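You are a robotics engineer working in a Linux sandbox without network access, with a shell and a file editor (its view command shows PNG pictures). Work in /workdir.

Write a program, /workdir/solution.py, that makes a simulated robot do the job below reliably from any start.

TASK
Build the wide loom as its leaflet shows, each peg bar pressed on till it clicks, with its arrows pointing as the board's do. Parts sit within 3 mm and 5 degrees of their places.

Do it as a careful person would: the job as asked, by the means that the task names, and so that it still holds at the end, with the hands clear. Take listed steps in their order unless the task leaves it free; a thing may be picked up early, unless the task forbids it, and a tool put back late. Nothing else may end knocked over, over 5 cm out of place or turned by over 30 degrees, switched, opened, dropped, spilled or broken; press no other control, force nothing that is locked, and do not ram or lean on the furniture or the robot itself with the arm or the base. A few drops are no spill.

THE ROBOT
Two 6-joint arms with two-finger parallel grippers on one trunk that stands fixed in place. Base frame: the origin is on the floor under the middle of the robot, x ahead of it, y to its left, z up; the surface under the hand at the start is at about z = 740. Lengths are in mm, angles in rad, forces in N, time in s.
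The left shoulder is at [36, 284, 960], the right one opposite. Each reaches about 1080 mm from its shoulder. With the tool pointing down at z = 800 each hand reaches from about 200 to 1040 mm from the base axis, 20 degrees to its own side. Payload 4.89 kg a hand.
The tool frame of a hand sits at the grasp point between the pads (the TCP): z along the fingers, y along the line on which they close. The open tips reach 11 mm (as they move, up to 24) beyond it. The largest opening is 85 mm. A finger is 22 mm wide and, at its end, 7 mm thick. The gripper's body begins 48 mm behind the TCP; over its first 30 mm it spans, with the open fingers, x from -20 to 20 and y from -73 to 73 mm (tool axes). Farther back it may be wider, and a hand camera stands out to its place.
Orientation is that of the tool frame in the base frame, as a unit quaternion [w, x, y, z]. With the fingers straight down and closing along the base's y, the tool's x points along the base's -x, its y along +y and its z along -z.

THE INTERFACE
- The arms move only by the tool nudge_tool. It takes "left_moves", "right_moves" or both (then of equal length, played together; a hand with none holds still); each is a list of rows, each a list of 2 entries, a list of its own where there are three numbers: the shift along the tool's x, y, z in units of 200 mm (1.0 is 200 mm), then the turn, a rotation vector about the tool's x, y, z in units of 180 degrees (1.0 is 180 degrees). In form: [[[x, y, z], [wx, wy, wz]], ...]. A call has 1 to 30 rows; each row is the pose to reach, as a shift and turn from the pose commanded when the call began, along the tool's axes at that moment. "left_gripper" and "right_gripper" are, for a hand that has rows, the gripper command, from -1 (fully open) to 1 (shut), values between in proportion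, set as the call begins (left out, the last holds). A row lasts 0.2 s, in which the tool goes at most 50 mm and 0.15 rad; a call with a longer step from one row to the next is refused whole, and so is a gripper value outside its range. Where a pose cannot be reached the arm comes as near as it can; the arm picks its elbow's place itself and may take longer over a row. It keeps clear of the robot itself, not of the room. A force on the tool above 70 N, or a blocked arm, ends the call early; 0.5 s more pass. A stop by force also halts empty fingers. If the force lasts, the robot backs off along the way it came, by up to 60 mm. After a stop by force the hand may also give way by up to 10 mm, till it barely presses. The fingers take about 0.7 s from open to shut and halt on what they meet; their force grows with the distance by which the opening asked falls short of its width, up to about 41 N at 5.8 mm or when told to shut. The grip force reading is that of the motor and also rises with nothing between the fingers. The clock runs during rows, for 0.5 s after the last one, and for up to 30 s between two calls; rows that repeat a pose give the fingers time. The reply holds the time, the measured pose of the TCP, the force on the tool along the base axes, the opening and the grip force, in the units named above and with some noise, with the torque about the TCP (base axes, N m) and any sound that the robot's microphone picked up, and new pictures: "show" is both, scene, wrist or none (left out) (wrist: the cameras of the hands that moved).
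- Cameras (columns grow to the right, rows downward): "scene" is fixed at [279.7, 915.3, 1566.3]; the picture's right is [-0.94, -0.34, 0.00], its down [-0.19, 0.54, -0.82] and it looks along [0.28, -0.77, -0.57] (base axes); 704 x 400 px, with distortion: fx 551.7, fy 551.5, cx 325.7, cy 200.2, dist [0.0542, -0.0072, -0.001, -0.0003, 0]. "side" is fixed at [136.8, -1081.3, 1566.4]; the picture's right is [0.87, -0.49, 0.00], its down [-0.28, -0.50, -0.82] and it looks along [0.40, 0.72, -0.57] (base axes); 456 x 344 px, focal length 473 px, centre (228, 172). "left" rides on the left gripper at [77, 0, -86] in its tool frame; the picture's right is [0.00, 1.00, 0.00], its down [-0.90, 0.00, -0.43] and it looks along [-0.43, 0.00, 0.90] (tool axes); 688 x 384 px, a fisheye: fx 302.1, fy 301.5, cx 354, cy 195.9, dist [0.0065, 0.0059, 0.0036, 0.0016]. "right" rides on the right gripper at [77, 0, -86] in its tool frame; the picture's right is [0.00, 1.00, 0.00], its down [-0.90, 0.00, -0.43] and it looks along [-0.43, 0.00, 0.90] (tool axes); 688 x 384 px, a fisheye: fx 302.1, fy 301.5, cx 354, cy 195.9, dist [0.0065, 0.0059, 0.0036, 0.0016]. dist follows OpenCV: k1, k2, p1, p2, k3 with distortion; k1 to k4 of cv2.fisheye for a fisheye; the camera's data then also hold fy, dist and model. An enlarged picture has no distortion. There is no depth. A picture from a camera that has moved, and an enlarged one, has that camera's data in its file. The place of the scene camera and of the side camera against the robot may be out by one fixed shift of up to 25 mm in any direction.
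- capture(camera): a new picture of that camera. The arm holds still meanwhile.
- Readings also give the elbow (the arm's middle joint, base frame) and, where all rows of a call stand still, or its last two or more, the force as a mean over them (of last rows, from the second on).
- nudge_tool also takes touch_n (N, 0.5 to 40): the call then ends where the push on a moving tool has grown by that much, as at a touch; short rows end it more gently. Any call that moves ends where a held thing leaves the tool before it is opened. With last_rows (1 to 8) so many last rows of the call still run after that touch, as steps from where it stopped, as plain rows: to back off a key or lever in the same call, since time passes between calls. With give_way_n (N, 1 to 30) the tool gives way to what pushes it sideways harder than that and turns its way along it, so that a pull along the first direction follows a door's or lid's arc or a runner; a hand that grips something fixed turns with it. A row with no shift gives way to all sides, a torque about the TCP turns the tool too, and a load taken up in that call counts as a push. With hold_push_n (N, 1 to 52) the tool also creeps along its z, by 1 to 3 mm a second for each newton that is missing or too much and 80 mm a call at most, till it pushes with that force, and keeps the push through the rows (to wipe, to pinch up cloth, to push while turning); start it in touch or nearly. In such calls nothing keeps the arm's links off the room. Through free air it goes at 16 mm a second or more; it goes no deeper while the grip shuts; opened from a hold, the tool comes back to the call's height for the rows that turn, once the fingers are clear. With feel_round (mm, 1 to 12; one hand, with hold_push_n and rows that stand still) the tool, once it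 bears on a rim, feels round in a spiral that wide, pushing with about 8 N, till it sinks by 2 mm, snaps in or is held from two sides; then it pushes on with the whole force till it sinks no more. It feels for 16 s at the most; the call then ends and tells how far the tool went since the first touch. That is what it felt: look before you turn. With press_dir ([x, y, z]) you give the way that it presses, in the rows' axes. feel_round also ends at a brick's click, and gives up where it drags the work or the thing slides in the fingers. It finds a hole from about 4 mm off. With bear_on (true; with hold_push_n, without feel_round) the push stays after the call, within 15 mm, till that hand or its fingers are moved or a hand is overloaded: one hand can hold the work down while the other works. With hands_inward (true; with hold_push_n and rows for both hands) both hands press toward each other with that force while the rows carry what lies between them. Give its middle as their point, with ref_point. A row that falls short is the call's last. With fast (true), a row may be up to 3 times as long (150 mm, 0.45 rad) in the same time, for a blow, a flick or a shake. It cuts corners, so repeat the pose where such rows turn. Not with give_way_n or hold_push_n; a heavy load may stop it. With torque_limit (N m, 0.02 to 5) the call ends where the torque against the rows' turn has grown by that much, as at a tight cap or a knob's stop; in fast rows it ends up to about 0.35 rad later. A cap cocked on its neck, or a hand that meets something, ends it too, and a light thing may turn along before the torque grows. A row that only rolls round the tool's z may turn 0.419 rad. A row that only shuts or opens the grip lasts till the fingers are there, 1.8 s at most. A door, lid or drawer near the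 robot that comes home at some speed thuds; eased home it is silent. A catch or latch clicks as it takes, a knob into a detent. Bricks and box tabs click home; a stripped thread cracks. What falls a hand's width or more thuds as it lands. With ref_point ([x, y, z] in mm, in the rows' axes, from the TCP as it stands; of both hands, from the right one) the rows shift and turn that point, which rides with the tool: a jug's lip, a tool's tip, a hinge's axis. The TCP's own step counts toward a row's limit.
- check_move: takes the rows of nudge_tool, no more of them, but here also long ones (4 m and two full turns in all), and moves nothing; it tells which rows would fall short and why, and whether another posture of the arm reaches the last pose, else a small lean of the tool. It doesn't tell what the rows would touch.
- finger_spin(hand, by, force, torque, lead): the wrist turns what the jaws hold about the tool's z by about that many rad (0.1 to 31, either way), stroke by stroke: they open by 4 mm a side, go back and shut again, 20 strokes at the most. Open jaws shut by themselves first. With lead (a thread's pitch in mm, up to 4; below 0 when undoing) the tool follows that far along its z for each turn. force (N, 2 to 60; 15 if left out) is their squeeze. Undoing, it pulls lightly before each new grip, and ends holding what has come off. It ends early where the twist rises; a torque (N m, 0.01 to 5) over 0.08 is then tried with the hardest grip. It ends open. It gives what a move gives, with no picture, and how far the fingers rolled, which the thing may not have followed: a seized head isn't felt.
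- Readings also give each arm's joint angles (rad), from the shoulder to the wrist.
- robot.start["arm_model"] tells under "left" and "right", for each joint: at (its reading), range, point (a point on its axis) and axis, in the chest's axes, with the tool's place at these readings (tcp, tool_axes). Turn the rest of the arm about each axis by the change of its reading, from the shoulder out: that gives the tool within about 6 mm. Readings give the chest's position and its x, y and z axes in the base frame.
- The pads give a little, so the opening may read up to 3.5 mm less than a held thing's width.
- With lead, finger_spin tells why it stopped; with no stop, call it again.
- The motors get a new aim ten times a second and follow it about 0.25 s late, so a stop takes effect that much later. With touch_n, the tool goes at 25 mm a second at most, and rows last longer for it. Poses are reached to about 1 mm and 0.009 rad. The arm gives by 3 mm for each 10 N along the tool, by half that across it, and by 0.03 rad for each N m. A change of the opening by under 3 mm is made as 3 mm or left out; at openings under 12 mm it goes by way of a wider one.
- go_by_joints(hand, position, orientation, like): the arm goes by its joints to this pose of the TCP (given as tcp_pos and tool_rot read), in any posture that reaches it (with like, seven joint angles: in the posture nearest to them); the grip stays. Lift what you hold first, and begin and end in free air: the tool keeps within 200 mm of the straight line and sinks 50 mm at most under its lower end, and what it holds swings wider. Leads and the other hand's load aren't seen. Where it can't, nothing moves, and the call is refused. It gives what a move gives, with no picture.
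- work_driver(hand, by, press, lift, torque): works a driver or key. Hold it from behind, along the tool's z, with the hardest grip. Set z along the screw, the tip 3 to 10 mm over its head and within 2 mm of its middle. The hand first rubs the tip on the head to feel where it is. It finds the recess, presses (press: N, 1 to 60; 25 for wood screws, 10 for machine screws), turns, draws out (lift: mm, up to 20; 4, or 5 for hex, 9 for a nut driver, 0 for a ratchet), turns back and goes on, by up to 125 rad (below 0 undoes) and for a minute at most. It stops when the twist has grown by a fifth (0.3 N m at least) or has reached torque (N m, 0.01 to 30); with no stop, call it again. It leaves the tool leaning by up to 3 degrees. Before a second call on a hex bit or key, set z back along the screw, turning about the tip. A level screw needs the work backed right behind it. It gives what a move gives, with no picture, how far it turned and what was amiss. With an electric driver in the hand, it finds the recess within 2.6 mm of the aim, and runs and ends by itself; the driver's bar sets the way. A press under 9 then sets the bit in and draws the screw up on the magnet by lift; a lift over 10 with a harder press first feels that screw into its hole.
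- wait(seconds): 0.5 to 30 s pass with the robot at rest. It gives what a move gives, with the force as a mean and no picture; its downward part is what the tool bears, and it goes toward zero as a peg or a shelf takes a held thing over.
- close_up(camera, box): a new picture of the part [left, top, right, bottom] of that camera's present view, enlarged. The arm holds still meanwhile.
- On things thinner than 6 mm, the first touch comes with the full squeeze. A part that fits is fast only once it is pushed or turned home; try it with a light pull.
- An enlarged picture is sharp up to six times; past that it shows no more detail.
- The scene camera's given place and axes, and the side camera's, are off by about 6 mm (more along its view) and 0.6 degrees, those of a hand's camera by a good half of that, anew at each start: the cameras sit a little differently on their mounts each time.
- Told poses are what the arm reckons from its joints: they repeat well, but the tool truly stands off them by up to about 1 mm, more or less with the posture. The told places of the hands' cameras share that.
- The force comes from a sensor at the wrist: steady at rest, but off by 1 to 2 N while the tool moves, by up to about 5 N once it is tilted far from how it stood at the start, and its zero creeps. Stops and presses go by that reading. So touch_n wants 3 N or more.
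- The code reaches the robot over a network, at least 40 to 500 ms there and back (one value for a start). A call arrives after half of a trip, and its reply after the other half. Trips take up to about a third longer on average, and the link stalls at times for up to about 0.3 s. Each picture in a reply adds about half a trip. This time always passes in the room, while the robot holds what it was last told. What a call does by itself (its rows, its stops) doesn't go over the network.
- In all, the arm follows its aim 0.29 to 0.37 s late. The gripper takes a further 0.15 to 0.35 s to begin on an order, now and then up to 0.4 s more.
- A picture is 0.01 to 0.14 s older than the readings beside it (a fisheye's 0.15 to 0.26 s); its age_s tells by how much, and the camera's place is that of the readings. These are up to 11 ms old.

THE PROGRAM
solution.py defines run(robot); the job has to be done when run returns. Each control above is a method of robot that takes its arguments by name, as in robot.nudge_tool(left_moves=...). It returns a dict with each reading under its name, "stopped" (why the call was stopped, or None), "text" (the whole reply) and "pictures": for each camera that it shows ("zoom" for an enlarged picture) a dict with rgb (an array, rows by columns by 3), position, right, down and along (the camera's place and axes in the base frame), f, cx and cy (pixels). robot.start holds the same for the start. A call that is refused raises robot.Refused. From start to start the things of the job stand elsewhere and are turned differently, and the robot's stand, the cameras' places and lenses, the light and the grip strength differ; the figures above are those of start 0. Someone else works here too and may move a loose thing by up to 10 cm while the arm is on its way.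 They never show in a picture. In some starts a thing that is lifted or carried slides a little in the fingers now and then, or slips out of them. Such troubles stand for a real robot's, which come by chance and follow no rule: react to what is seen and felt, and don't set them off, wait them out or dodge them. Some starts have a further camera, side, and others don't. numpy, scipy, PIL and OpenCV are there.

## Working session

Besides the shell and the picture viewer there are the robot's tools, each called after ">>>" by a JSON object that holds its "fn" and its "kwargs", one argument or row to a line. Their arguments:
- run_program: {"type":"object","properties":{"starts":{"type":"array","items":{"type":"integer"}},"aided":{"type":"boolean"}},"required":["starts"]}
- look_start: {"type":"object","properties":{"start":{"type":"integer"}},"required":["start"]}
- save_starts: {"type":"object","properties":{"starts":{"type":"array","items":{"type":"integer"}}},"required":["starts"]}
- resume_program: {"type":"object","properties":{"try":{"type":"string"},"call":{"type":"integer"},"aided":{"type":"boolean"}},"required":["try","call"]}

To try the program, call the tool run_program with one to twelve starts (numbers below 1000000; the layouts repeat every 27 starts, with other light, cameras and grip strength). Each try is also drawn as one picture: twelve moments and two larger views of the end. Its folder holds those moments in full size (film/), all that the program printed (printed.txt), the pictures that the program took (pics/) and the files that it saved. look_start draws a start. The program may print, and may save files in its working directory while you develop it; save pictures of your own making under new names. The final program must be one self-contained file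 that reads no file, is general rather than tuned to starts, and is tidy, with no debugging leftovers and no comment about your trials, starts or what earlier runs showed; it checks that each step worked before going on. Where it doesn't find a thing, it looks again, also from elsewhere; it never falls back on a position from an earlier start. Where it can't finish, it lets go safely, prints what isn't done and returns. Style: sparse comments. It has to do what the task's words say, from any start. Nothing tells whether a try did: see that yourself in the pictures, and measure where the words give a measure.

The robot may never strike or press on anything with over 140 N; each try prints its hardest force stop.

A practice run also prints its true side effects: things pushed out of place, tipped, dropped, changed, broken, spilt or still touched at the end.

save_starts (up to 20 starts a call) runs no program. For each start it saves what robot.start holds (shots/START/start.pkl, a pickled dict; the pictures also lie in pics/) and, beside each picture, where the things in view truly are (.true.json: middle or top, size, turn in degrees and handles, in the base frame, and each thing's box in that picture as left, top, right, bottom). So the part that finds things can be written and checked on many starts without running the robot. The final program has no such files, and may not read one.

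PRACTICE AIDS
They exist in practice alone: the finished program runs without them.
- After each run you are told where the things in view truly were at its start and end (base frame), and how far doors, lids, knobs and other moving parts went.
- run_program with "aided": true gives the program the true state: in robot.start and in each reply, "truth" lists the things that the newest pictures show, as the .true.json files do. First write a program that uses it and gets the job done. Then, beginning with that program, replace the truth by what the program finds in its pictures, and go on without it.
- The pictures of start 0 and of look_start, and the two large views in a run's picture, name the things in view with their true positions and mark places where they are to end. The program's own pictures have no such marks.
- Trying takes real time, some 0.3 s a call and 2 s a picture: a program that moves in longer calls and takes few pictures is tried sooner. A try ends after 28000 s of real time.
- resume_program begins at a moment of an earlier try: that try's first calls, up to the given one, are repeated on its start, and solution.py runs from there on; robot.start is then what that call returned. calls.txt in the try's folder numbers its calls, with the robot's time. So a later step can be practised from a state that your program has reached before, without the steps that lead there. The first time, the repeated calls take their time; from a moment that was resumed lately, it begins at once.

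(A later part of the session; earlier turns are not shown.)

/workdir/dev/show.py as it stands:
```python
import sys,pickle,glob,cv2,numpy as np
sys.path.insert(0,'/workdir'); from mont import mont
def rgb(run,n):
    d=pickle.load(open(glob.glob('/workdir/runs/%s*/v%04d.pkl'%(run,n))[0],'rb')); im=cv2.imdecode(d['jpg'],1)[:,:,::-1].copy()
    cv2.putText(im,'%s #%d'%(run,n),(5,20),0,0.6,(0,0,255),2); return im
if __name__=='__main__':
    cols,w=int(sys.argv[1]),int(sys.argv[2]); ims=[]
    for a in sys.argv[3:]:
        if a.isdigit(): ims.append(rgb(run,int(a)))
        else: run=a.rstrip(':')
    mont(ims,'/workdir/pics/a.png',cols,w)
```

>>> {"fn": "run_program", "kwargs": {
  "starts": [14,15,17,18,19,20,21,22,23,24],
  "aided": true
}}

```text
start 14: the program ran to its end; ended at 482 s after 207 calls; force stops 0; side effects: none; picture: runs/023_start14/film.png
truly, at the start (base frame, mm): loom board middle [569.0, -21.0, 755.0], turned -89.0 degrees; stud rail middle [694.0, -132.0, 748.0], turned -2.0 degrees; stud rail middle [709.0, 64.0, 748.0], turned -4.0 degrees; stud rail middle [750.0, -111.0, 748.0], turned -8.0 degrees; stud rail middle [748.0, 84.0, 748.0], turned 0.0 degrees; pink peg bar middle [521.0, -316.0, 748.0], turned 63.0 degrees; pink peg bar middle [789.0, 281.0, 748.0], turned -119.0 degrees; teal peg bar middle [383.0, -166.0, 748.0], turned -162.0 degrees; teal peg bar middle [599.0, 238.0, 748.0], turned 48.0 degrees; yellow peg bar middle [752.0, -249.0, 748.0], turned 84.0 degrees; yellow peg bar middle [514.0, 337.0, 748.0], turned 85.0 degrees; teal peg bar middle [533.0, -194.0, 748.0], turned -19.0 degrees; teal peg bar middle [696.0, 216.0, 753.0], turned -115.0 degrees; pink peg bar middle [375.0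, 93.0, 748.0], turned 59.0 degrees; pink peg bar middle [379.0, -46.0, 748.0], turned -62.0 degrees; small gear middle [616.0, -405.0, 768.0], turned -90.0 degrees
truly, at the end (base frame, mm): loom board middle [569.0, -21.0, 755.0], turned -89.0 degrees; stud rail middle [572.0, -46.0, 768.0], turned 91.0 degrees; stud rail middle [571.0, 4.0, 768.0], turned 91.0 degrees; stud rail middle [607.0, -83.0, 768.0], turned -73.0 degrees; stud rail middle [570.0, 55.0, 768.0], turned 91.0 degrees; pink peg bar middle [521.0, -316.0, 748.0], turned 63.0 degrees; pink peg bar middle [789.0, 281.0, 748.0], turned -119.0 degrees; teal peg bar middle [383.0, -166.0, 748.0], turned -162.0 degrees; teal peg bar middle [599.0, 238.0, 748.0], turned 48.0 degrees; yellow peg bar middle [752.0, -249.0, 748.0], turned 84.0 degrees; yellow peg bar middle [514.0, 337.0, 748.0], turned 85.0 degrees; teal peg bar middle [533.0, -194.0, 748.0], turned -19.0 degrees; teal peg bar middle [696.0, 216.0, 753.0], turned -115.0 degrees; pink peg bar middle [375.0, 93.0, 748.0], turned 59.0 degrees; pink peg bar middle [379.0, -46.0, 748.0], turned -62.0 degrees; large gear middle [516.0, -455.0, 767.0], turned -90.0 degrees
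fitted 3 ['no further rail part can be found and got hold of', 'rail parts not fitted: 1', 'yellow parts not fitted: 2', 'teal parts not fitted: 4', 'pink parts not fitted: 4']

start 15: the program ran to its end; ended at 2142 s after 924 calls; force stops 0; side effects: none; picture: runs/023_start15/film.png
truly, at the start (base frame, mm): loom board middle [795.0, -1.0, 755.0], turned -90.0 degrees; stud rail middle [910.0, -95.0, 748.0], turned 3.0 degrees; stud rail middle [951.0, 78.0, 748.0], turned -11.0 degrees; stud rail middle [961.0, -95.0, 748.0], turned 0.0 degrees; stud rail middle [933.0, 247.0, 748.0], turned -174.0 degrees; pink peg bar middle [637.0, -158.0, 748.0], turned 93.0 degrees; pink peg bar middle [661.0, 331.0, 748.0], turned 110.0 degrees; teal peg bar middle [528.0, -218.0, 748.0], turned -23.0 degrees; teal peg bar middle [583.0, 195.0, 748.0], turned 29.0 degrees; yellow peg bar middle [881.0, -223.0, 748.0], turned 176.0 degrees; yellow peg bar middle [800.0, 210.0, 748.0], turned -90.0 degrees; teal peg bar middle [715.0, -271.0, 748.0], turned 97.0 degrees; teal peg bar middle [857.0, 318.0, 748.0], turned -103.0 degrees; pink peg bar middle [616.0, 25.0, 748.0], turned -69.0 degrees; pink peg bar middle [611.0, -60.0, 748.0], turned -179.0 degrees; large gear middle [716.0, -455.0, 767.0], turned -90.0 degrees
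truly, at the end (base frame, mm): loom board middle [796.0, -1.0, 755.0], turned -90.0 degrees; stud rail middle [798.0, -76.0, 768.0], turned -90.0 degrees; stud rail middle [798.0, 24.0, 768.0], turned 90.0 degrees; stud rail middle [798.0, -26.0, 768.0], turned -90.0 degrees; stud rail middle [798.0, 74.0, 768.0], turned -90.0 degrees; pink peg bar middle [750.0, -46.0, 785.0], turned -90.0 degrees; pink peg bar middle [846.0, 54.0, 785.0], turned -91.0 degrees; teal peg bar middle [774.0, -56.0, 785.0], turned -90.0 degrees; teal peg bar middle [822.0, 44.0, 785.0], turned -90.0 degrees; yellow peg bar middle [798.0, -46.0, 785.0], turned -90.0 degrees; yellow peg bar middle [798.0, 54.0, 785.0], turned -90.0 degrees; teal peg bar middle [822.0, -56.0, 785.0], turned -90.0 degrees; teal peg bar middle [774.0, 44.0, 785.0], turned -90.0 degrees; pink peg bar middle [750.0, 54.0, 785.0], turned -90.0 degrees; pink peg bar middle [846.0, -46.0, 785.0], turned -90.0 degrees; large gear middle [716.0, -455.0, 767.0], turned -90.0 degrees
fitted 14 []

start 17: the program ran to its end; ended at 1746 s after 771 calls; force stops 0; side effects: none; picture: runs/023_start17/film.png
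truly, at the start (base frame, mm): loom board middle [559.0, -71.0, 755.0], turned 167.0 degrees; stud rail middle [780.0, -125.0, 748.0], turned -7.0 degrees; stud rail middle [596.0, 87.0, 748.0], turned 72.0 degrees; stud rail middle [842.0, -187.0, 748.0], turned 4.0 degrees; stud rail middle [846.0, 89.0, 748.0], turned 179.0 degrees; pink peg bar middle [474.0, -297.0, 748.0], turned 124.0 degrees; pink peg bar middle [651.0, 170.0, 748.0], turned 150.0 degrees; teal peg bar middle [911.0, -300.0, 748.0], turned -12.0 degrees; teal peg bar middle [483.0, 179.0, 748.0], turned 12.0 degrees; yellow peg bar middle [727.0, -103.0, 748.0], turned 90.0 degrees; yellow peg bar middle [769.0, 26.0, 748.0], turned -22.0 degrees; teal peg bar middle [684.0, -318.0, 748.0], turned 7.0 degrees; teal peg bar middle [749.0, 281.0, 748.0], turned -120.0 degrees; pink peg bar middle [439.0, 246.0, 748.0], turned 15.0 degrees; pink peg bar middle [624.0, -241.0, 748.0], turned 140.0 degrees; beeswax middle [747.0, 545.0, 749.0], turned -82.0 degrees
truly, at the end (base frame, mm): loom board middle [559.0, -71.0, 755.0], turned 167.0 degrees; stud rail middle [631.0, -90.0, 768.0], turned 167.0 degrees; stud rail middle [485.0, -57.0, 768.0], turned -13.0 degrees; stud rail middle [583.0, -79.0, 768.0], turned -13.0 degrees; stud rail middle [534.0, -68.0, 768.0], turned -13.0 degrees; pink peg bar middle [504.0, -110.0, 785.0], turned 167.0 degrees; pink peg bar middle [601.0, -132.0, 785.0], turned 167.0 degrees; teal peg bar middle [607.0, -60.0, 785.0], turned 167.0 degrees; teal peg bar middle [499.0, -84.0, 785.0], turned 167.0 degrees; yellow peg bar middle [514.0, -63.0, 785.0], turned 167.0 degrees; yellow peg bar middle [612.0, -85.0, 785.0], turned 167.0 degrees;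 teal peg bar middle [597.0, -106.0, 785.0], turned 168.0 degrees; teal peg bar middle [510.0, -38.0, 785.0], turned 167.0 degrees; pink peg bar middle [525.0, -16.0, 785.0], turned 168.0 degrees; pink peg bar middle [622.0, -38.0, 785.0], turned 168.0 degrees; large gear middle [616.0, -505.0, 767.0], turned -90.0 degrees
fitted 14 []

start 18: the program ran to its end; ended at 1104 s after 387 calls; force stops 0; side effects: none; picture: runs/023_start18/film.png
truly, at the start (base frame, mm): loom board middle [778.0, -50.0, 755.0], turned -90.0 degrees; stud rail middle [904.0, -14.0, 748.0], turned -169.0 degrees; stud rail middle [711.0, 236.0, 748.0], turned 168.0 degrees; stud rail middle [959.0, -135.0, 748.0], turned -3.0 degrees; stud rail middle [969.0, 88.0, 748.0], turned 0.0 degrees; pink peg bar middle [765.0, -228.0, 748.0], turned -12.0 degrees; pink peg bar middle [595.0, 260.0, 748.0], turned 106.0 degrees; teal peg bar middle [475.0, -239.0, 748.0], turned -53.0 degrees; teal peg bar middle [492.0, -14.0, 748.0], turned -141.0 degrees; yellow peg bar middle [935.0, -261.0, 748.0], turned 153.0 degrees; yellow peg bar middle [807.0, 218.0, 748.0], turned -88.0 degrees; teal peg bar middle [888.0, -355.0, 748.0], turned 51.0 degrees; teal peg bar middle [924.0, 244.0, 748.0], turned -83.0 degrees; pink peg bar middle [699.0, 100.0, 748.0], turned 179.0 degrees; pink peg bar middle [606.0, -215.0, 748.0], turned -34.0 degrees; small gear middle [816.0, -455.0, 768.0], turned -90.0 degrees
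truly, at the end (base frame, mm): loom board middle [778.0, -50.0, 755.0], turned -90.0 degrees; stud rail middle [781.0, -25.0, 768.0], turned -90.0 degrees; stud rail middle [775.0, 33.0, 774.0], turned -93.0 degrees; stud rail middle [781.0, -125.0, 768.0], turned 90.0 degrees; stud rail middle [781.0, -76.0, 768.0], turned 90.0 degrees; pink peg bar middle [765.0, -228.0, 748.0], turned -12.0 degrees; pink peg bar middle [595.0, 260.0, 748.0], turned 106.0 degrees; teal peg bar middle [475.0, -239.0, 748.0], turned -53.0 degrees; teal peg bar middle [492.0, -14.0, 748.0], turned -141.0 degrees; yellow peg bar middle [935.0, -261.0, 748.0], turned 153.0 degrees; yellow peg bar middle [807.0, 218.0, 748.0], turned -88.0 degrees; teal peg bar middle [888.0, -355.0, 748.0], turned 51.0 degrees; teal peg bar middle [924.0, 244.0, 748.0], turned -83.0 degrees; pink peg bar middle [699.0, 100.0, 748.0], turned 179.0 degrees; pink peg bar middle [606.0, -215.0, 748.0], turned -34.0 degrees; large gear middle [716.0, -505.0, 767.0], turned -90.0 degrees
fitted 3 ['no further rail part can be found and got hold of', 'rail parts not fitted: 1', 'yellow parts not fitted: 2', 'teal parts not fitted: 4', 'pink parts not fitted: 4']

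start 19: the program ran to its end; ended at 1518 s after 646 calls; force stops 0; side effects: none; picture: runs/023_start19/film.png
truly, at the start (base frame, mm): loom board middle [662.0, -51.0, 755.0], turned 12.0 degrees; stud rail middle [852.0, -39.0, 748.0], turned -8.0 degrees; stud rail middle [852.0, 164.0, 748.0], turned 13.0 degrees; stud rail middle [901.0, -137.0, 748.0], turned -1.0 degrees; stud rail middle [901.0, 92.0, 748.0], turned 1.0 degrees; pink peg bar middle [873.0, -300.0, 748.0], turned -90.0 degrees; pink peg bar middle [709.0, 168.0, 748.0], turned -93.0 degrees; teal peg bar middle [623.0, -348.0, 748.0], turned -71.0 degrees; teal peg bar middle [553.0, 208.0, 748.0], turned -63.0 degrees; yellow peg bar middle [722.0, -243.0, 748.0], turned -163.0 degrees; yellow peg bar middle [821.0, 338.0, 748.0], turned 25.0 degrees; teal peg bar middle [773.0, -329.0, 748.0], turned 177.0 degrees; teal peg bar middle [768.0, 259.0, 748.0], turned 17.0 degrees; pink peg bar middle [537.0, 117.0, 748.0], turned -174.0 degrees; pink peg bar middle [542.0, -267.0, 748.0], turned 84.0 degrees; large gear middle [666.0, -455.0, 767.0], turned -90.0 degrees
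truly, at the end (base frame, mm): loom board middle [662.0, -51.0, 755.0], turned 12.0 degrees; stud rail middle [589.0, -65.0, 768.0], turned -168.0 degrees; stud rail middle [735.0, -33.0, 768.0], turned 12.0 degrees; stud rail middle [638.0, -54.0, 768.0], turned 12.0 degrees; stud rail middle [686.0, -43.0, 768.0], turned 12.0 degrees; pink peg bar middle [618.0, -107.0, 785.0], turned 12.0 degrees; pink peg bar middle [598.0, -13.0, 785.0], turned 12.0 degrees; teal peg bar middle [613.0, -35.0, 785.0], turned 13.0 degrees; teal peg bar middle [711.0, -14.0, 785.0], turned 12.0 degrees; yellow peg bar middle [608.0, -60.0, 785.0], turned 12.0 degrees; yellow peg bar middle [706.0, -39.0, 785.0], turned 12.0 degrees; teal peg bar middle [623.0, -82.0, 785.0], turned 12.0 degrees; teal peg bar middle [721.0, -60.0, 785.0], turned 12.0 degrees; pink peg bar middle [696.0, 8.0, 785.0], turned 12.0 degrees; pink peg bar middle [716.0, -86.0, 785.0], turned 12.0 degrees; large gear middle [666.0, -455.0, 767.0], turned -90.0 degrees
fitted 14 []

start 20: the program ran to its end; ended at 1982 s after 830 calls; force stops 0; side effects: none; picture: runs/023_start20/film.png
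truly, at the start (base frame, mm): loom board middle [612.0, -40.0, 755.0], turned 87.0 degrees; stud rail middle [988.0, -239.0, 748.0], turned 20.0 degrees; stud rail middle [960.0, -3.0, 748.0], turned 6.0 degrees; stud rail middle [856.0, -193.0, 748.0], turned -89.0 degrees; stud rail middle [1007.0, 80.0, 748.0], turned 3.0 degrees; pink peg bar middle [890.0, 3.0, 748.0], turned 126.0 degrees; pink peg bar middle [882.0, 139.0, 748.0], turned -108.0 degrees; teal peg bar middle [608.0, -276.0, 748.0], turned -13.0 degrees; teal peg bar middle [605.0, 190.0, 748.0], turned 95.0 degrees; yellow peg bar middle [902.0, -376.0, 748.0], turned -38.0 degrees; yellow peg bar middle [948.0, 238.0, 748.0], turned -176.0 degrees; teal peg bar middle [818.0, -117.0, 748.0], turned -154.0 degrees; teal peg bar middle [763.0, 16.0, 748.0], turned 117.0 degrees; pink peg bar middle [743.0, 215.0, 748.0], turned 92.0 degrees; pink peg bar middle [790.0, -306.0, 748.0], turned 118.0 degrees; large gear middle [766.0, -505.0, 767.0], turned -90.0 degrees
truly, at the end (base frame, mm): loom board middle [612.0, -40.0, 755.0], turned 87.0 degrees; stud rail middle [609.0, -65.0, 768.0], turned 87.0 degrees; stud rail middle [611.0, -15.0, 768.0], turned 87.0 degrees; stud rail middle [606.0, -115.0, 768.0], turned -93.0 degrees; stud rail middle [614.0, 35.0, 768.0], turned 87.0 degrees; pink peg bar middle [655.0, -97.0, 785.0], turned 87.0 degrees; pink peg bar middle [660.0, 3.0, 785.0], turned 87.0 degrees; teal peg bar middle [584.0, -84.0, 785.0], turned 87.0 degrees; teal peg bar middle [637.0, 14.0, 785.0], turned 87.0 degrees; yellow peg bar middle [607.0, -95.0, 785.0], turned 87.0 degrees; yellow peg bar middle [612.0, 5.0, 785.0], turned 87.0 degrees; teal peg bar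 middle [632.0, -86.0, 785.0], turned 87.0 degrees; teal peg bar middle [589.0, 16.0, 785.0], turned 87.0 degrees; pink peg bar middle [564.0, 7.0, 785.0], turned 87.0 degrees; pink peg bar middle [559.0, -93.0, 785.0], turned 87.0 degrees; large gear middle [766.0, -505.0, 767.0], turned -90.0 degrees
fitted 14 []

start 21: the program ran to its end; ended at 1208 s after 404 calls; force stops 0; side effects: none; picture: runs/023_start21/film.png
truly, at the start (base frame, mm): loom board middle [678.0, -50.0, 755.0], turned -90.0 degrees; stud rail middle [508.0, 54.0, 748.0], turned -175.0 degrees; stud rail middle [804.0, 42.0, 748.0], turned -1.0 degrees; stud rail middle [858.0, -155.0, 748.0], turned -2.0 degrees; stud rail middle [854.0, 202.0, 748.0], turned 172.0 degrees; pink peg bar middle [697.0, -306.0, 753.0], turned -98.0 degrees; pink peg bar middle [622.0, 152.0, 748.0], turned -163.0 degrees; teal peg bar middle [433.0, -296.0, 748.0], turned 81.0 degrees; teal peg bar middle [542.0, -125.0, 748.0], turned -87.0 degrees; yellow peg bar middle [806.0, -97.0, 748.0], turned 81.0 degrees; yellow peg bar middle [731.0, 307.0, 748.0], turned 7.0 degrees; teal peg bar middle [846.0, -354.0, 748.0], turned 36.0 degrees; teal peg bar middle [744.0, 190.0, 753.0], turned -103.0 degrees; pink peg bar middle [505.0, 234.0, 748.0], turned 112.0 degrees; pink peg bar middle [577.0, -327.0, 748.0], turned 127.0 degrees; small gear middle [716.0, -455.0, 768.0], turned -90.0 degrees
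truly, at the end (base frame, mm): loom board middle [678.0, -50.0, 755.0], turned -90.0 degrees; stud rail middle [621.0, 52.0, 768.0], turned 63.0 degrees; stud rail middle [681.0, -25.0, 768.0], turned 90.0 degrees; stud rail middle [681.0, -125.0, 768.0], turned 90.0 degrees; stud rail middle [681.0, -75.0, 768.0], turned -90.0 degrees; pink peg bar middle [697.0, -306.0, 753.0], turned -98.0 degrees; pink peg bar middle [622.0, 152.0, 748.0], turned -163.0 degrees; teal peg bar middle [430.0, -101.0, 748.0], turned 120.0 degrees; teal peg bar middle [542.0, -125.0, 748.0], turned -87.0 degrees; yellow peg bar middle [806.0, -97.0, 748.0], turned 81.0 degrees; yellow peg bar middle [731.0, 307.0, 748.0], turned 7.0 degrees; teal peg bar middle [846.0, -354.0, 748.0], turned 36.0 degrees; teal peg bar middle [744.0, 190.0, 753.0], turned -103.0 degrees; pink peg bar middle [505.0, 234.0, 748.0], turned 112.0 degrees; pink peg bar middle [577.0, -327.0, 748.0], turned 127.0 degrees; large gear middle [616.0, -505.0, 767.0], turned -90.0 degrees
fitted 3 ['no further rail part can be found and got hold of', 'rail parts not fitted: 1', 'yellow parts not fitted: 2', 'teal parts not fitted: 4', 'pink parts not fitted: 4']

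start 22: the program ran to its end; ended at 1061 s after 425 calls; force stops 0; side effects: none; picture: runs/023_start22/film.png
truly, at the start (base frame, mm): loom board middle [733.0, -97.0, 755.0], turned -89.0 degrees; stud rail middle [555.0, -191.0, 748.0], turned 73.0 degrees; stud rail middle [853.0, -20.0, 748.0], turned 3.0 degrees; stud rail middle [886.0, -192.0, 748.0], turned 5.0 degrees; stud rail middle [909.0, -16.0, 748.0], turned 11.0 degrees; pink peg bar middle [874.0, -319.0, 748.0], turned 159.0 degrees; pink peg bar middle [759.0, 134.0, 748.0], turned 130.0 degrees; teal peg bar middle [578.0, -286.0, 748.0], turned -177.0 degrees; teal peg bar middle [515.0, -94.0, 748.0], turned -165.0 degrees; yellow peg bar middle [786.0, -295.0, 753.0], turned 90.0 degrees; yellow peg bar middle [566.0, 179.0, 748.0], turned -144.0 degrees; teal peg bar middle [895.0, -384.0, 748.0], turned 10.0 degrees; teal peg bar middle [867.0, 187.0, 748.0], turned -177.0 degrees; pink peg bar middle [544.0, -2.0, 748.0], turned -45.0 degrees; pink peg bar middle [739.0, -414.0, 748.0], turned 159.0 degrees; small gear middle [766.0, -505.0, 768.0], turned -90.0 degrees
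truly, at the end (base frame, mm): loom board middle [733.0, -97.0, 755.0], turned -89.0 degrees; stud rail middle [737.0, -172.0, 768.0], turned 91.0 degrees; stud rail middle [735.0, -72.0, 768.0], turned -89.0 degrees; stud rail middle [736.0, -122.0, 768.0], turned -88.0 degrees; stud rail middle [733.0, -22.0, 768.0], turned 92.0 degrees; pink peg bar middle [874.0, -319.0, 748.0], turned 159.0 degrees; pink peg bar middle [759.0, 134.0, 748.0], turned 130.0 degrees; teal peg bar middle [713.0, -257.0, 758.0], turned -51.0 degrees; teal peg bar middle [758.0, -51.0, 785.0], turned -88.0 degrees; yellow peg bar middle [736.0, -142.0, 785.0], turned -89.0 degrees; yellow peg bar middle [734.0, -42.0, 785.0], turned -89.0 degrees; teal peg bar middle [760.0, -151.0, 785.0], turned -89.0 degrees; teal peg bar middle [710.0, -53.0, 785.0], turned -88.0 degrees; pink peg bar middle [544.0, -2.0, 748.0], turned -45.0 degrees; pink peg bar middle [739.0, -414.0, 748.0], turned 159.0 degrees; large gear middle [666.0, -555.0, 767.0], turned -90.0 degrees
fitted 9 ['no further teal part can be found and got hold of', 'teal parts not fitted: 1', 'pink parts not fitted: 4']

start 23: the program ran to its end; ended at 904 s after 340 calls; force stops 0; side effects: none; picture: runs/023_start23/film.png
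truly, at the start (base frame, mm): loom board middle [518.0, -97.0, 755.0], turned -20.0 degrees; stud rail middle [765.0, -169.0, 748.0], turned -97.0 degrees; stud rail middle [863.0, 43.0, 748.0], turned -3.0 degrees; stud rail middle [891.0, -146.0, 748.0], turned -6.0 degrees; stud rail middle [901.0, 42.0, 748.0], turned 1.0 degrees; pink peg bar middle [571.0, -359.0, 748.0], turned 90.0 degrees; pink peg bar middle [758.0, 146.0, 748.0], turned 69.0 degrees; teal peg bar middle [716.0, -379.0, 748.0], turned 25.0 degrees; teal peg bar middle [916.0, 255.0, 748.0], turned 138.0 degrees; yellow peg bar middle [770.0, 36.0, 748.0], turned 154.0 degrees; yellow peg bar middle [751.0, -92.0, 748.0], turned -48.0 degrees; teal peg bar middle [847.0, -343.0, 748.0], turned 67.0 degrees; teal peg bar middle [789.0, 275.0, 748.0], turned -137.0 degrees; pink peg bar middle [587.0, 98.0, 748.0], turned -169.0 degrees; pink peg bar middle [774.0, -233.0, 748.0], turned -168.0 degrees; beeswax middle [797.0, 545.0, 749.0], turned -82.0 degrees
truly, at the end (base frame, mm): loom board middle [518.0, -97.0, 755.0], turned -20.0 degrees; stud rail middle [542.0, -103.0, 768.0], turned -19.0 degrees; stud rail middle [448.0, -69.0, 768.0], turned -20.0 degrees; stud rail middle [590.0, -120.0, 768.0], turned -20.0 degrees; stud rail middle [602.0, -26.0, 765.0], turned -110.0 degrees; pink peg bar middle [571.0, -359.0, 748.0], turned 90.0 degrees; pink peg bar middle [758.0, 146.0, 748.0], turned 69.0 degrees; teal peg bar middle [716.0, -379.0, 748.0], turned 25.0 degrees; teal peg bar middle [916.0, 255.0, 748.0], turned 138.0 degrees; yellow peg bar middle [770.0, 36.0, 748.0], turned 154.0 degrees; yellow peg bar middle [751.0, -92.0, 748.0], turned -48.0 degrees;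 teal peg bar middle [847.0, -343.0, 748.0], turned 67.0 degrees; teal peg bar middle [789.0, 275.0, 748.0], turned -137.0 degrees; pink peg bar middle [611.0, 140.0, 748.0], turned -180.0 degrees; pink peg bar middle [774.0, -233.0, 748.0], turned -168.0 degrees; large gear middle [666.0, -505.0, 767.0], turned -90.0 degrees
fitted 3 ['no further rail part can be found and got hold of', 'rail parts not fitted: 1', 'yellow parts not fitted: 2', 'teal parts not fitted: 4', 'pink parts not fitted: 4']

start 24: the program ran to its end; ended at 1685 s after 703 calls; force stops 0; side effects: none; picture: runs/023_start24/film.png
truly, at the start (base frame, mm): loom board middle [728.0, -50.0, 755.0], turned -90.0 degrees; stud rail middle [736.0, -235.0, 748.0], turned 86.0 degrees; stud rail middle [854.0, 63.0, 748.0], turned -1.0 degrees; stud rail middle [870.0, -165.0, 748.0], turned -24.0 degrees; stud rail middle [907.0, 60.0, 748.0], turned 0.0 degrees; pink peg bar middle [616.0, -362.0, 748.0], turned 176.0 degrees; pink peg bar middle [512.0, -80.0, 748.0], turned -140.0 degrees; teal peg bar middle [526.0, -181.0, 748.0], turned -41.0 degrees; teal peg bar middle [622.0, 157.0, 748.0], turned -147.0 degrees; yellow peg bar middle [958.0, -315.0, 748.0], turned 129.0 degrees; yellow peg bar middle [766.0, 124.0, 748.0], turned 5.0 degrees; teal peg bar middle [796.0, -366.0, 748.0], turned -106.0 degrees; teal peg bar middle [547.0, 53.0, 748.0], turned 131.0 degrees; pink peg bar middle [687.0, 311.0, 748.0], turned 55.0 degrees; pink peg bar middle [642.0, -299.0, 748.0], turned -165.0 degrees; small gear middle [766.0, -455.0, 768.0], turned -90.0 degrees
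truly, at the end (base frame, mm): loom board middle [729.0, -50.0, 755.0], turned -90.0 degrees; stud rail middle [731.0, -125.0, 768.0], turned 90.0 degrees; stud rail middle [731.0, 25.0, 768.0], turned 90.0 degrees; stud rail middle [731.0, -75.0, 768.0], turned -90.0 degrees; stud rail middle [731.0, -25.0, 768.0], turned -90.0 degrees; pink peg bar middle [779.0, -95.0, 785.0], turned -91.0 degrees; pink peg bar middle [683.0, 5.0, 785.0], turned -90.0 degrees; teal peg bar middle [707.0, -105.0, 785.0], turned -90.0 degrees; teal peg bar middle [707.0, -5.0, 785.0], turned -89.0 degrees; yellow peg bar middle [731.0, -95.0, 785.0], turned -90.0 degrees; yellow peg bar middle [731.0, 5.0, 785.0], turned -90.0 degrees; teal peg bar middle [755.0, -105.0, 785.0], turned -90.0 degrees; teal peg bar middle [755.0, -5.0, 785.0], turned -89.0 degrees; pink peg bar middle [779.0, 5.0, 785.0], turned -89.0 degrees; pink peg bar middle [683.0, -95.0, 785.0], turned -90.0 degrees; large gear middle [666.0, -505.0, 767.0], turned -90.0 degrees
fitted 14 []
```

```bash
cd /workdir; for s in 14 18 21 22 23; do echo "=== $s"; awk '/DROP/{f=1} f' runs/023_start$s/log.txt | grep -E "DROP|LOCATE|PICK|PUT|!!|FORGET|Fitted|gap" | awk '/DROP/{n=0} {a[NR]=$0} END{for(i=1;i<=NR;i++) if(a[i]~/DROP/) l=i; for(i=l;i<=NR&&i<l+14;i++) print a[i]}' | cut -c1-130; done; for s in 15 17 19 20 24; do echo "=== $s"; grep -E "DROP|LOCATE|!!|FORGET" runs/023_start$s/log.txt | grep -v "left the fingers" | cut -c1-110; done
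```

```text
=== 14
 395.7 #177 DROP 3 rail [64. 32. 79.]
 399.4 #179 !! step Trouble the part left the fingers
 415.4 #186 LOCATE rail None 1.7s
 469.9 #206 LOCATE rail rail@607,-84 y17 r-179 m0.98 z24 pitch 0 3.1s
 469.9 #206 !! step Stuck no further rail part can be found and got hold of
=== 18
 111.5 #42 DROP 0 rail [-84.  -4.  79.]
 115.9 #44 !! step Trouble the part left the fingers
 133.2 #51 LOCATE rail rail@906,-15 y100 r173 m0.89 z1 pitch -0 1.5s
 133.2 #51 PICK left rail@904,-15 y-79 r-0 m1.50 use 0 cost 51 [898 15 768 lean 15]
 155.2 #60    gap 15.9/16.2
 165.2 #64 !! install Trouble something is in the way
 182.6 #73 PRINT Fitted part 1 of 14 (rail)
 194.7 #76 FORGET rail@906,-15 y100 r173 m4.00
 211.1 #82 LOCATE rail rail@986,82 y90 r178 m0.82 z-4 pitch 0 1.1s
 211.1 #82 PICK right rail@960,-136 y-93 r0 m1.91 use 2 cost 148 [959 -142 768 lean 30]
 230.7 #90    gap 15.9/16.2
 230.7 #90 PUT rail@600,-85 y-60 r0 m0.00 [603 -90 769 lean 30]
 254.1 #98 PICK right rail@600,-84 y-60 r-0 m2.00 use 0 cost 21 [600 -84 766 lean 0]
 273.3 #106    gap 15.9/16.2
=== 21
 115.6 #45 DROP 0 rail [-86. -67.  80.]
 120.4 #47 !! step Trouble the part left the fingers
 138.7 #54 LOCATE rail None 1.5s
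 211.6 #76 LOCATE rail rail@601,61 y153 r147 m0.69 z23 pitch 6 1.4s
 211.6 #76 PICK left rail@853,203 y-98 r0 m1.10 use 0 cost 23 [853 203 766 lean 0]
 225.3 #80 FORGET rail@853,203 y-98 r0 m1.10
 225.3 #80 !! pick Trouble a part does not lie as it was seen
 259.8 #91 PICK right rail@858,-155 y-92 r-0 m1.87 use 0 cost 24 [858 -155 766 lean 0]
 281.7 #99    gap 15.9/16.2
 306.9 #111 PRINT Fitted part 1 of 14 (rail)
 319.3 #114 PICK left rail@803,42 y-91 r0 m2.03 use 0 cost 25 [803 42 766 lean 0]
 340.0 #122    gap 15.9/16.2
 359.8 #131 PRINT Fitted part 2 of 14 (rail)
 368.2 #134 PICK left rail@865,145 y-97 r0 m1.84 use 0 cost 30 [865 145 766 lean 0]
=== 22
 734.0 #306 DROP 7 teal [ 85. -47.  84.]
 738.2 #308 !! step Trouble the part left the fingers
 756.1 #315 LOCATE teal teal@713,-53 y92 r170 m0.95 z28 pitch -0 4.6s
 756.1 #315 PICK left teal@516,-94 y-166 r90 m1.11 use 1 cost 59 [503 -82 761 lean 30]
 786.4 #324    gap 67.2/67.3
 786.4 #324 PUT teal@600,130 y-30 r0 m0.00 [615 137 769 lean 60]
 813.1 #333 PICK left teal@599,131 y-30 r0 m1.86 use 0 cost 12 [590 136 778 lean 0]
 829.5 #340    gap 67.2/67.3
 864.5 #357 PRINT Fitted part 8 of 14 (teal)
 874.8 #360 PICK right teal@896,-384 y9 r90 m1.83 use 1 cost 68 [908 -398 761 lean 30]
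 893.3 #367    gap 67.2/67.3
 893.3 #367 PUT teal@505,-180 y-150 r0 m0.00 [504 -197 769 lean 60]
 919.4 #376 PICK right teal@506,-179 y-150 r0 m1.81 use 0 cost 9 [498 -184 778 lean 0]
 935.4 #383    gap 67.2/67.3
=== 23
 321.8 #139 DROP 3 rail [63. 65. 79.]
 325.9 #141 !! step Trouble the part left the fingers
 348.5 #149 LOCATE rail None 0.9s
 414.0 #173 LOCATE rail None 1.6s
 435.1 #180 LOCATE rail rail@620,-12 y57 r75 m0.51 z40 pitch -42 1.2s
 435.1 #180 PICK left rail@620,-12 y57 r75 m4.00 use 2 cost 128 [625 -2 792 lean 42]
 450.4 #185 FORGET rail@620,-12 y57 r75 m4.00
 450.4 #185 !! pick Trouble a part does not lie as it was seen
 471.7 #192 LOCATE rail rail@648,-139 y-110 r-63 m0.58 z12 pitch -0 1.4s
 478.3 #194 FORGET rail@648,-139 y-110 r-63 m4.00
 496.4 #200 LOCATE rail rail@615,-10 y82 r-138 m0.52 z27 pitch -29 1.2s
 507.1 #202 FORGET rail@615,-10 y82 r-138 m4.00
 523.9 #208 LOCATE rail None 1.0s
 584.9 #231 LOCATE rail None 1.5s
=== 15
 143.5 #65 DROP 1 rail [77. 90. 80.]
 162.3 #74 LOCATE rail rail@940,-92 y88 r-90 m0.85 z8 pitch -0 1.3s
 263.0 #116 FORGET rail@961,-94 y-90 r-0 m1.63
 263.0 #116 FORGET rail@940,-92 y88 r-90 m4.00
 277.8 #122 LOCATE rail rail@940,-92 y88 r-90 m0.89 z8 pitch -0 1.2s
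 331.2 #143 LOCATE rail rail@798,26 y0 r-169 m0.98 z22 pitch -0 1.2s
 345.6 #149 !! pick Trouble something is in the way
 354.6 #153 FORGET rail@940,-93 y88 r-90 m0.00
 368.9 #159 LOCATE rail rail@960,-93 y88 r141 m0.67 z15 pitch -0 0.9s
 383.0 #162 FORGET rail@798,26 y0 r-169 m4.00
 393.7 #165 FORGET rail@960,-93 y88 r141 m4.00
 408.6 #171 LOCATE rail rail@940,-92 y88 r-90 m0.90 z8 pitch -0 1.2s
 450.7 #188 FORGET rail@610,-340 y60 r-90 m0.00
 466.4 #194 LOCATE rail rail@609,-339 y60 r-90 m0.85 z8 pitch 0 0.9s
 689.0 #292 DROP 4 yellow [-114.  -62.   85.]
 707.7 #301 LOCATE yellow yellow@728,139 y-58 r-10 m0.94 z28 pitch 17 2.6s
1162.5 #494 DROP 8 teal [ 73. -20.  85.]
1185.8 #503 LOCATE teal teal@796,-75 y92 r90 m0.75 z49 pitch -0 2.7s
1587.7 #674 DROP 11 pink [-73. -74.  84.]
=== 17
 221.2 #104 FORGET rail@847,89 y-92 r0 m1.88
 221.2 #104 !! pick Trouble a part does not lie as it was seen
 417.4 #189 DROP 4 yellow [-68. -15.  85.]
 435.1 #198 LOCATE yellow yellow@626,-77 y166 r-0 m0.78 z45 pitch -0 5.7s
 768.2 #348 DROP 7 teal [-107.   10.   85.]
1211.1 #543 DROP 10 pink [ 34. -77.  85.]
1633.2 #728 DROP 13 pink [-31. -49.  84.]
1653.4 #737 LOCATE pink pink@502,-113 y168 r-171 m0.77 z27 pitch 0 4.5s
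1665.1 #739 FORGET pink@502,-113 y168 r-171 m4.00
1685.9 #745 LOCATE pink pink@601,-32 y159 r-0 m0.77 z72 pitch -0 6.3s
=== 19
 325.3 #143 DROP 4 yellow [45. 79. 85.]
 673.7 #292 DROP 7 teal [-43.  15.  85.]
 693.2 #301 LOCATE teal teal@608,-36 y14 r-92 m0.78 z40 pitch -0 5.0s
 916.6 #391 FORGET teal@608,-36 y14 r-92 m4.00
 935.0 #397 LOCATE teal teal@608,-36 y14 r-90 m0.80 z40 pitch 0 5.0s
1134.6 #479 DROP 10 pink [32. 62. 85.]
1157.0 #489 LOCATE pink pink@677,20 y7 r-0 m0.92 z45 pitch 0 2.8s
=== 20
 257.9 #112 FORGET rail@655,330 y30 r0 m0.00
 295.2 #127 DROP 2 rail [125.  -5.  81.]
 315.9 #136 LOCATE rail rail@620,116 y175 r90 m0.87 z8 pitch 0 1.6s
 456.2 #192 FORGET rail@655,330 y0 r0 m0.00
 686.8 #286 DROP 5 yellow [78. 27. 85.]
 708.3 #295 LOCATE yellow yellow@570,61 y71 r-110 m0.90 z34 pitch -15 3.2s
 929.3 #384 !! sight Trouble a part has slid in the fingers
1171.7 #486 DROP 8 teal [104.  14.  85.]
1192.9 #495 LOCATE teal teal@594,110 y67 r-5 m0.87 z27 pitch -16 4.5s
1357.5 #567 !! pick Trouble the fingers did not get hold of a part
1361.9 #570 FORGET pink@880,140 y-108 r90 m0.00
1422.5 #595 !! sight Trouble a part has slid in the fingers
1565.5 #654 DROP 11 pink [-125.   -3.   85.]
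=== 24
 225.2 #105 DROP 3 rail [-62.  76.  86.]
 605.8 #260 DROP 6 teal [-79.   5.  85.]
 624.4 #269 LOCATE teal teal@775,88 y86 r89 m0.89 z24 pitch -19 3.0s
1033.6 #438 DROP 9 teal [-58.  -1.  83.]
1054.2 #447 LOCATE teal teal@730,11 y-82 r0 m0.94 z71 pitch 0 6.4s
1480.2 #626 DROP 13 pink [-77.  17.  85.]
1500.6 #635 LOCATE pink pink@682,5 y90 r-175 m0.83 z28 pitch -0 4.4s
1512.3 #637 FORGET pink@682,5 y90 r-175 m4.00
1533.2 #643 LOCATE pink pink@734,34 y91 r-100 m0.80 z46 pitch -0 4.4s
```

```bash
cd /workdir; sed -i 's/im=cv2.imdecode(d\[.jpg.\],1)\[:,:,::-1\].copy()/im=cv2.imdecode(d["jpg"],1)[:,:,::-1].copy()/' dev/show.py; cat mont.py; for a in "14 186" "18 51" "21 54" "22 315" "23 149"; do set -- $a; ls runs/023_start$1/v0*.pkl | sed 's/.*v0*//; s/.pkl//' | awk -v n=$2 '$1<=n{a[++k]=$1} END{printf "023_start%s: %s %s %s ", "'$1'",a[k-2],a[k-1],a[k]}'; done > /tmp/args; cat /tmp/args; python3 dev/show.py 3 500 $(cat /tmp/args)
```

```text
import cv2,sys,numpy as np
def mont(files,out,cols,w=None,rot=False):
    ims=[cv2.imread(f) if isinstance(f,str) else f for f in files]
    if rot: ims=[i[::-1,::-1] for i in ims]
    if w: ims=[cv2.resize(i,(w,int(i.shape[0]*w/i.shape[1])),interpolation=cv2.INTER_AREA) for i in ims]
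    H=max(i.shape[0] for i in ims);W=max(i.shape[1] for i in ims)
    rows=(len(ims)+cols-1)//cols
    o=np.zeros((H*rows,W*cols,3),np.uint8)
    for k,i in enumerate(ims):
        o[k//cols*H:k//cols*H+i.shape[0],k%cols*W:k%cols*W+i.shape[1]]=i
    cv2.imwrite(out,o)
if __name__=='__main__':
    mont(sys.argv[4:],sys.argv[1],int(sys.argv[2]),int(sys.argv[3]) or None)
023_start14: 182 184 186 023_start18: 47 49 51 023_start21: 50 52 54 023_start22: 311 313 315 023_start23: 145 147 149 
```

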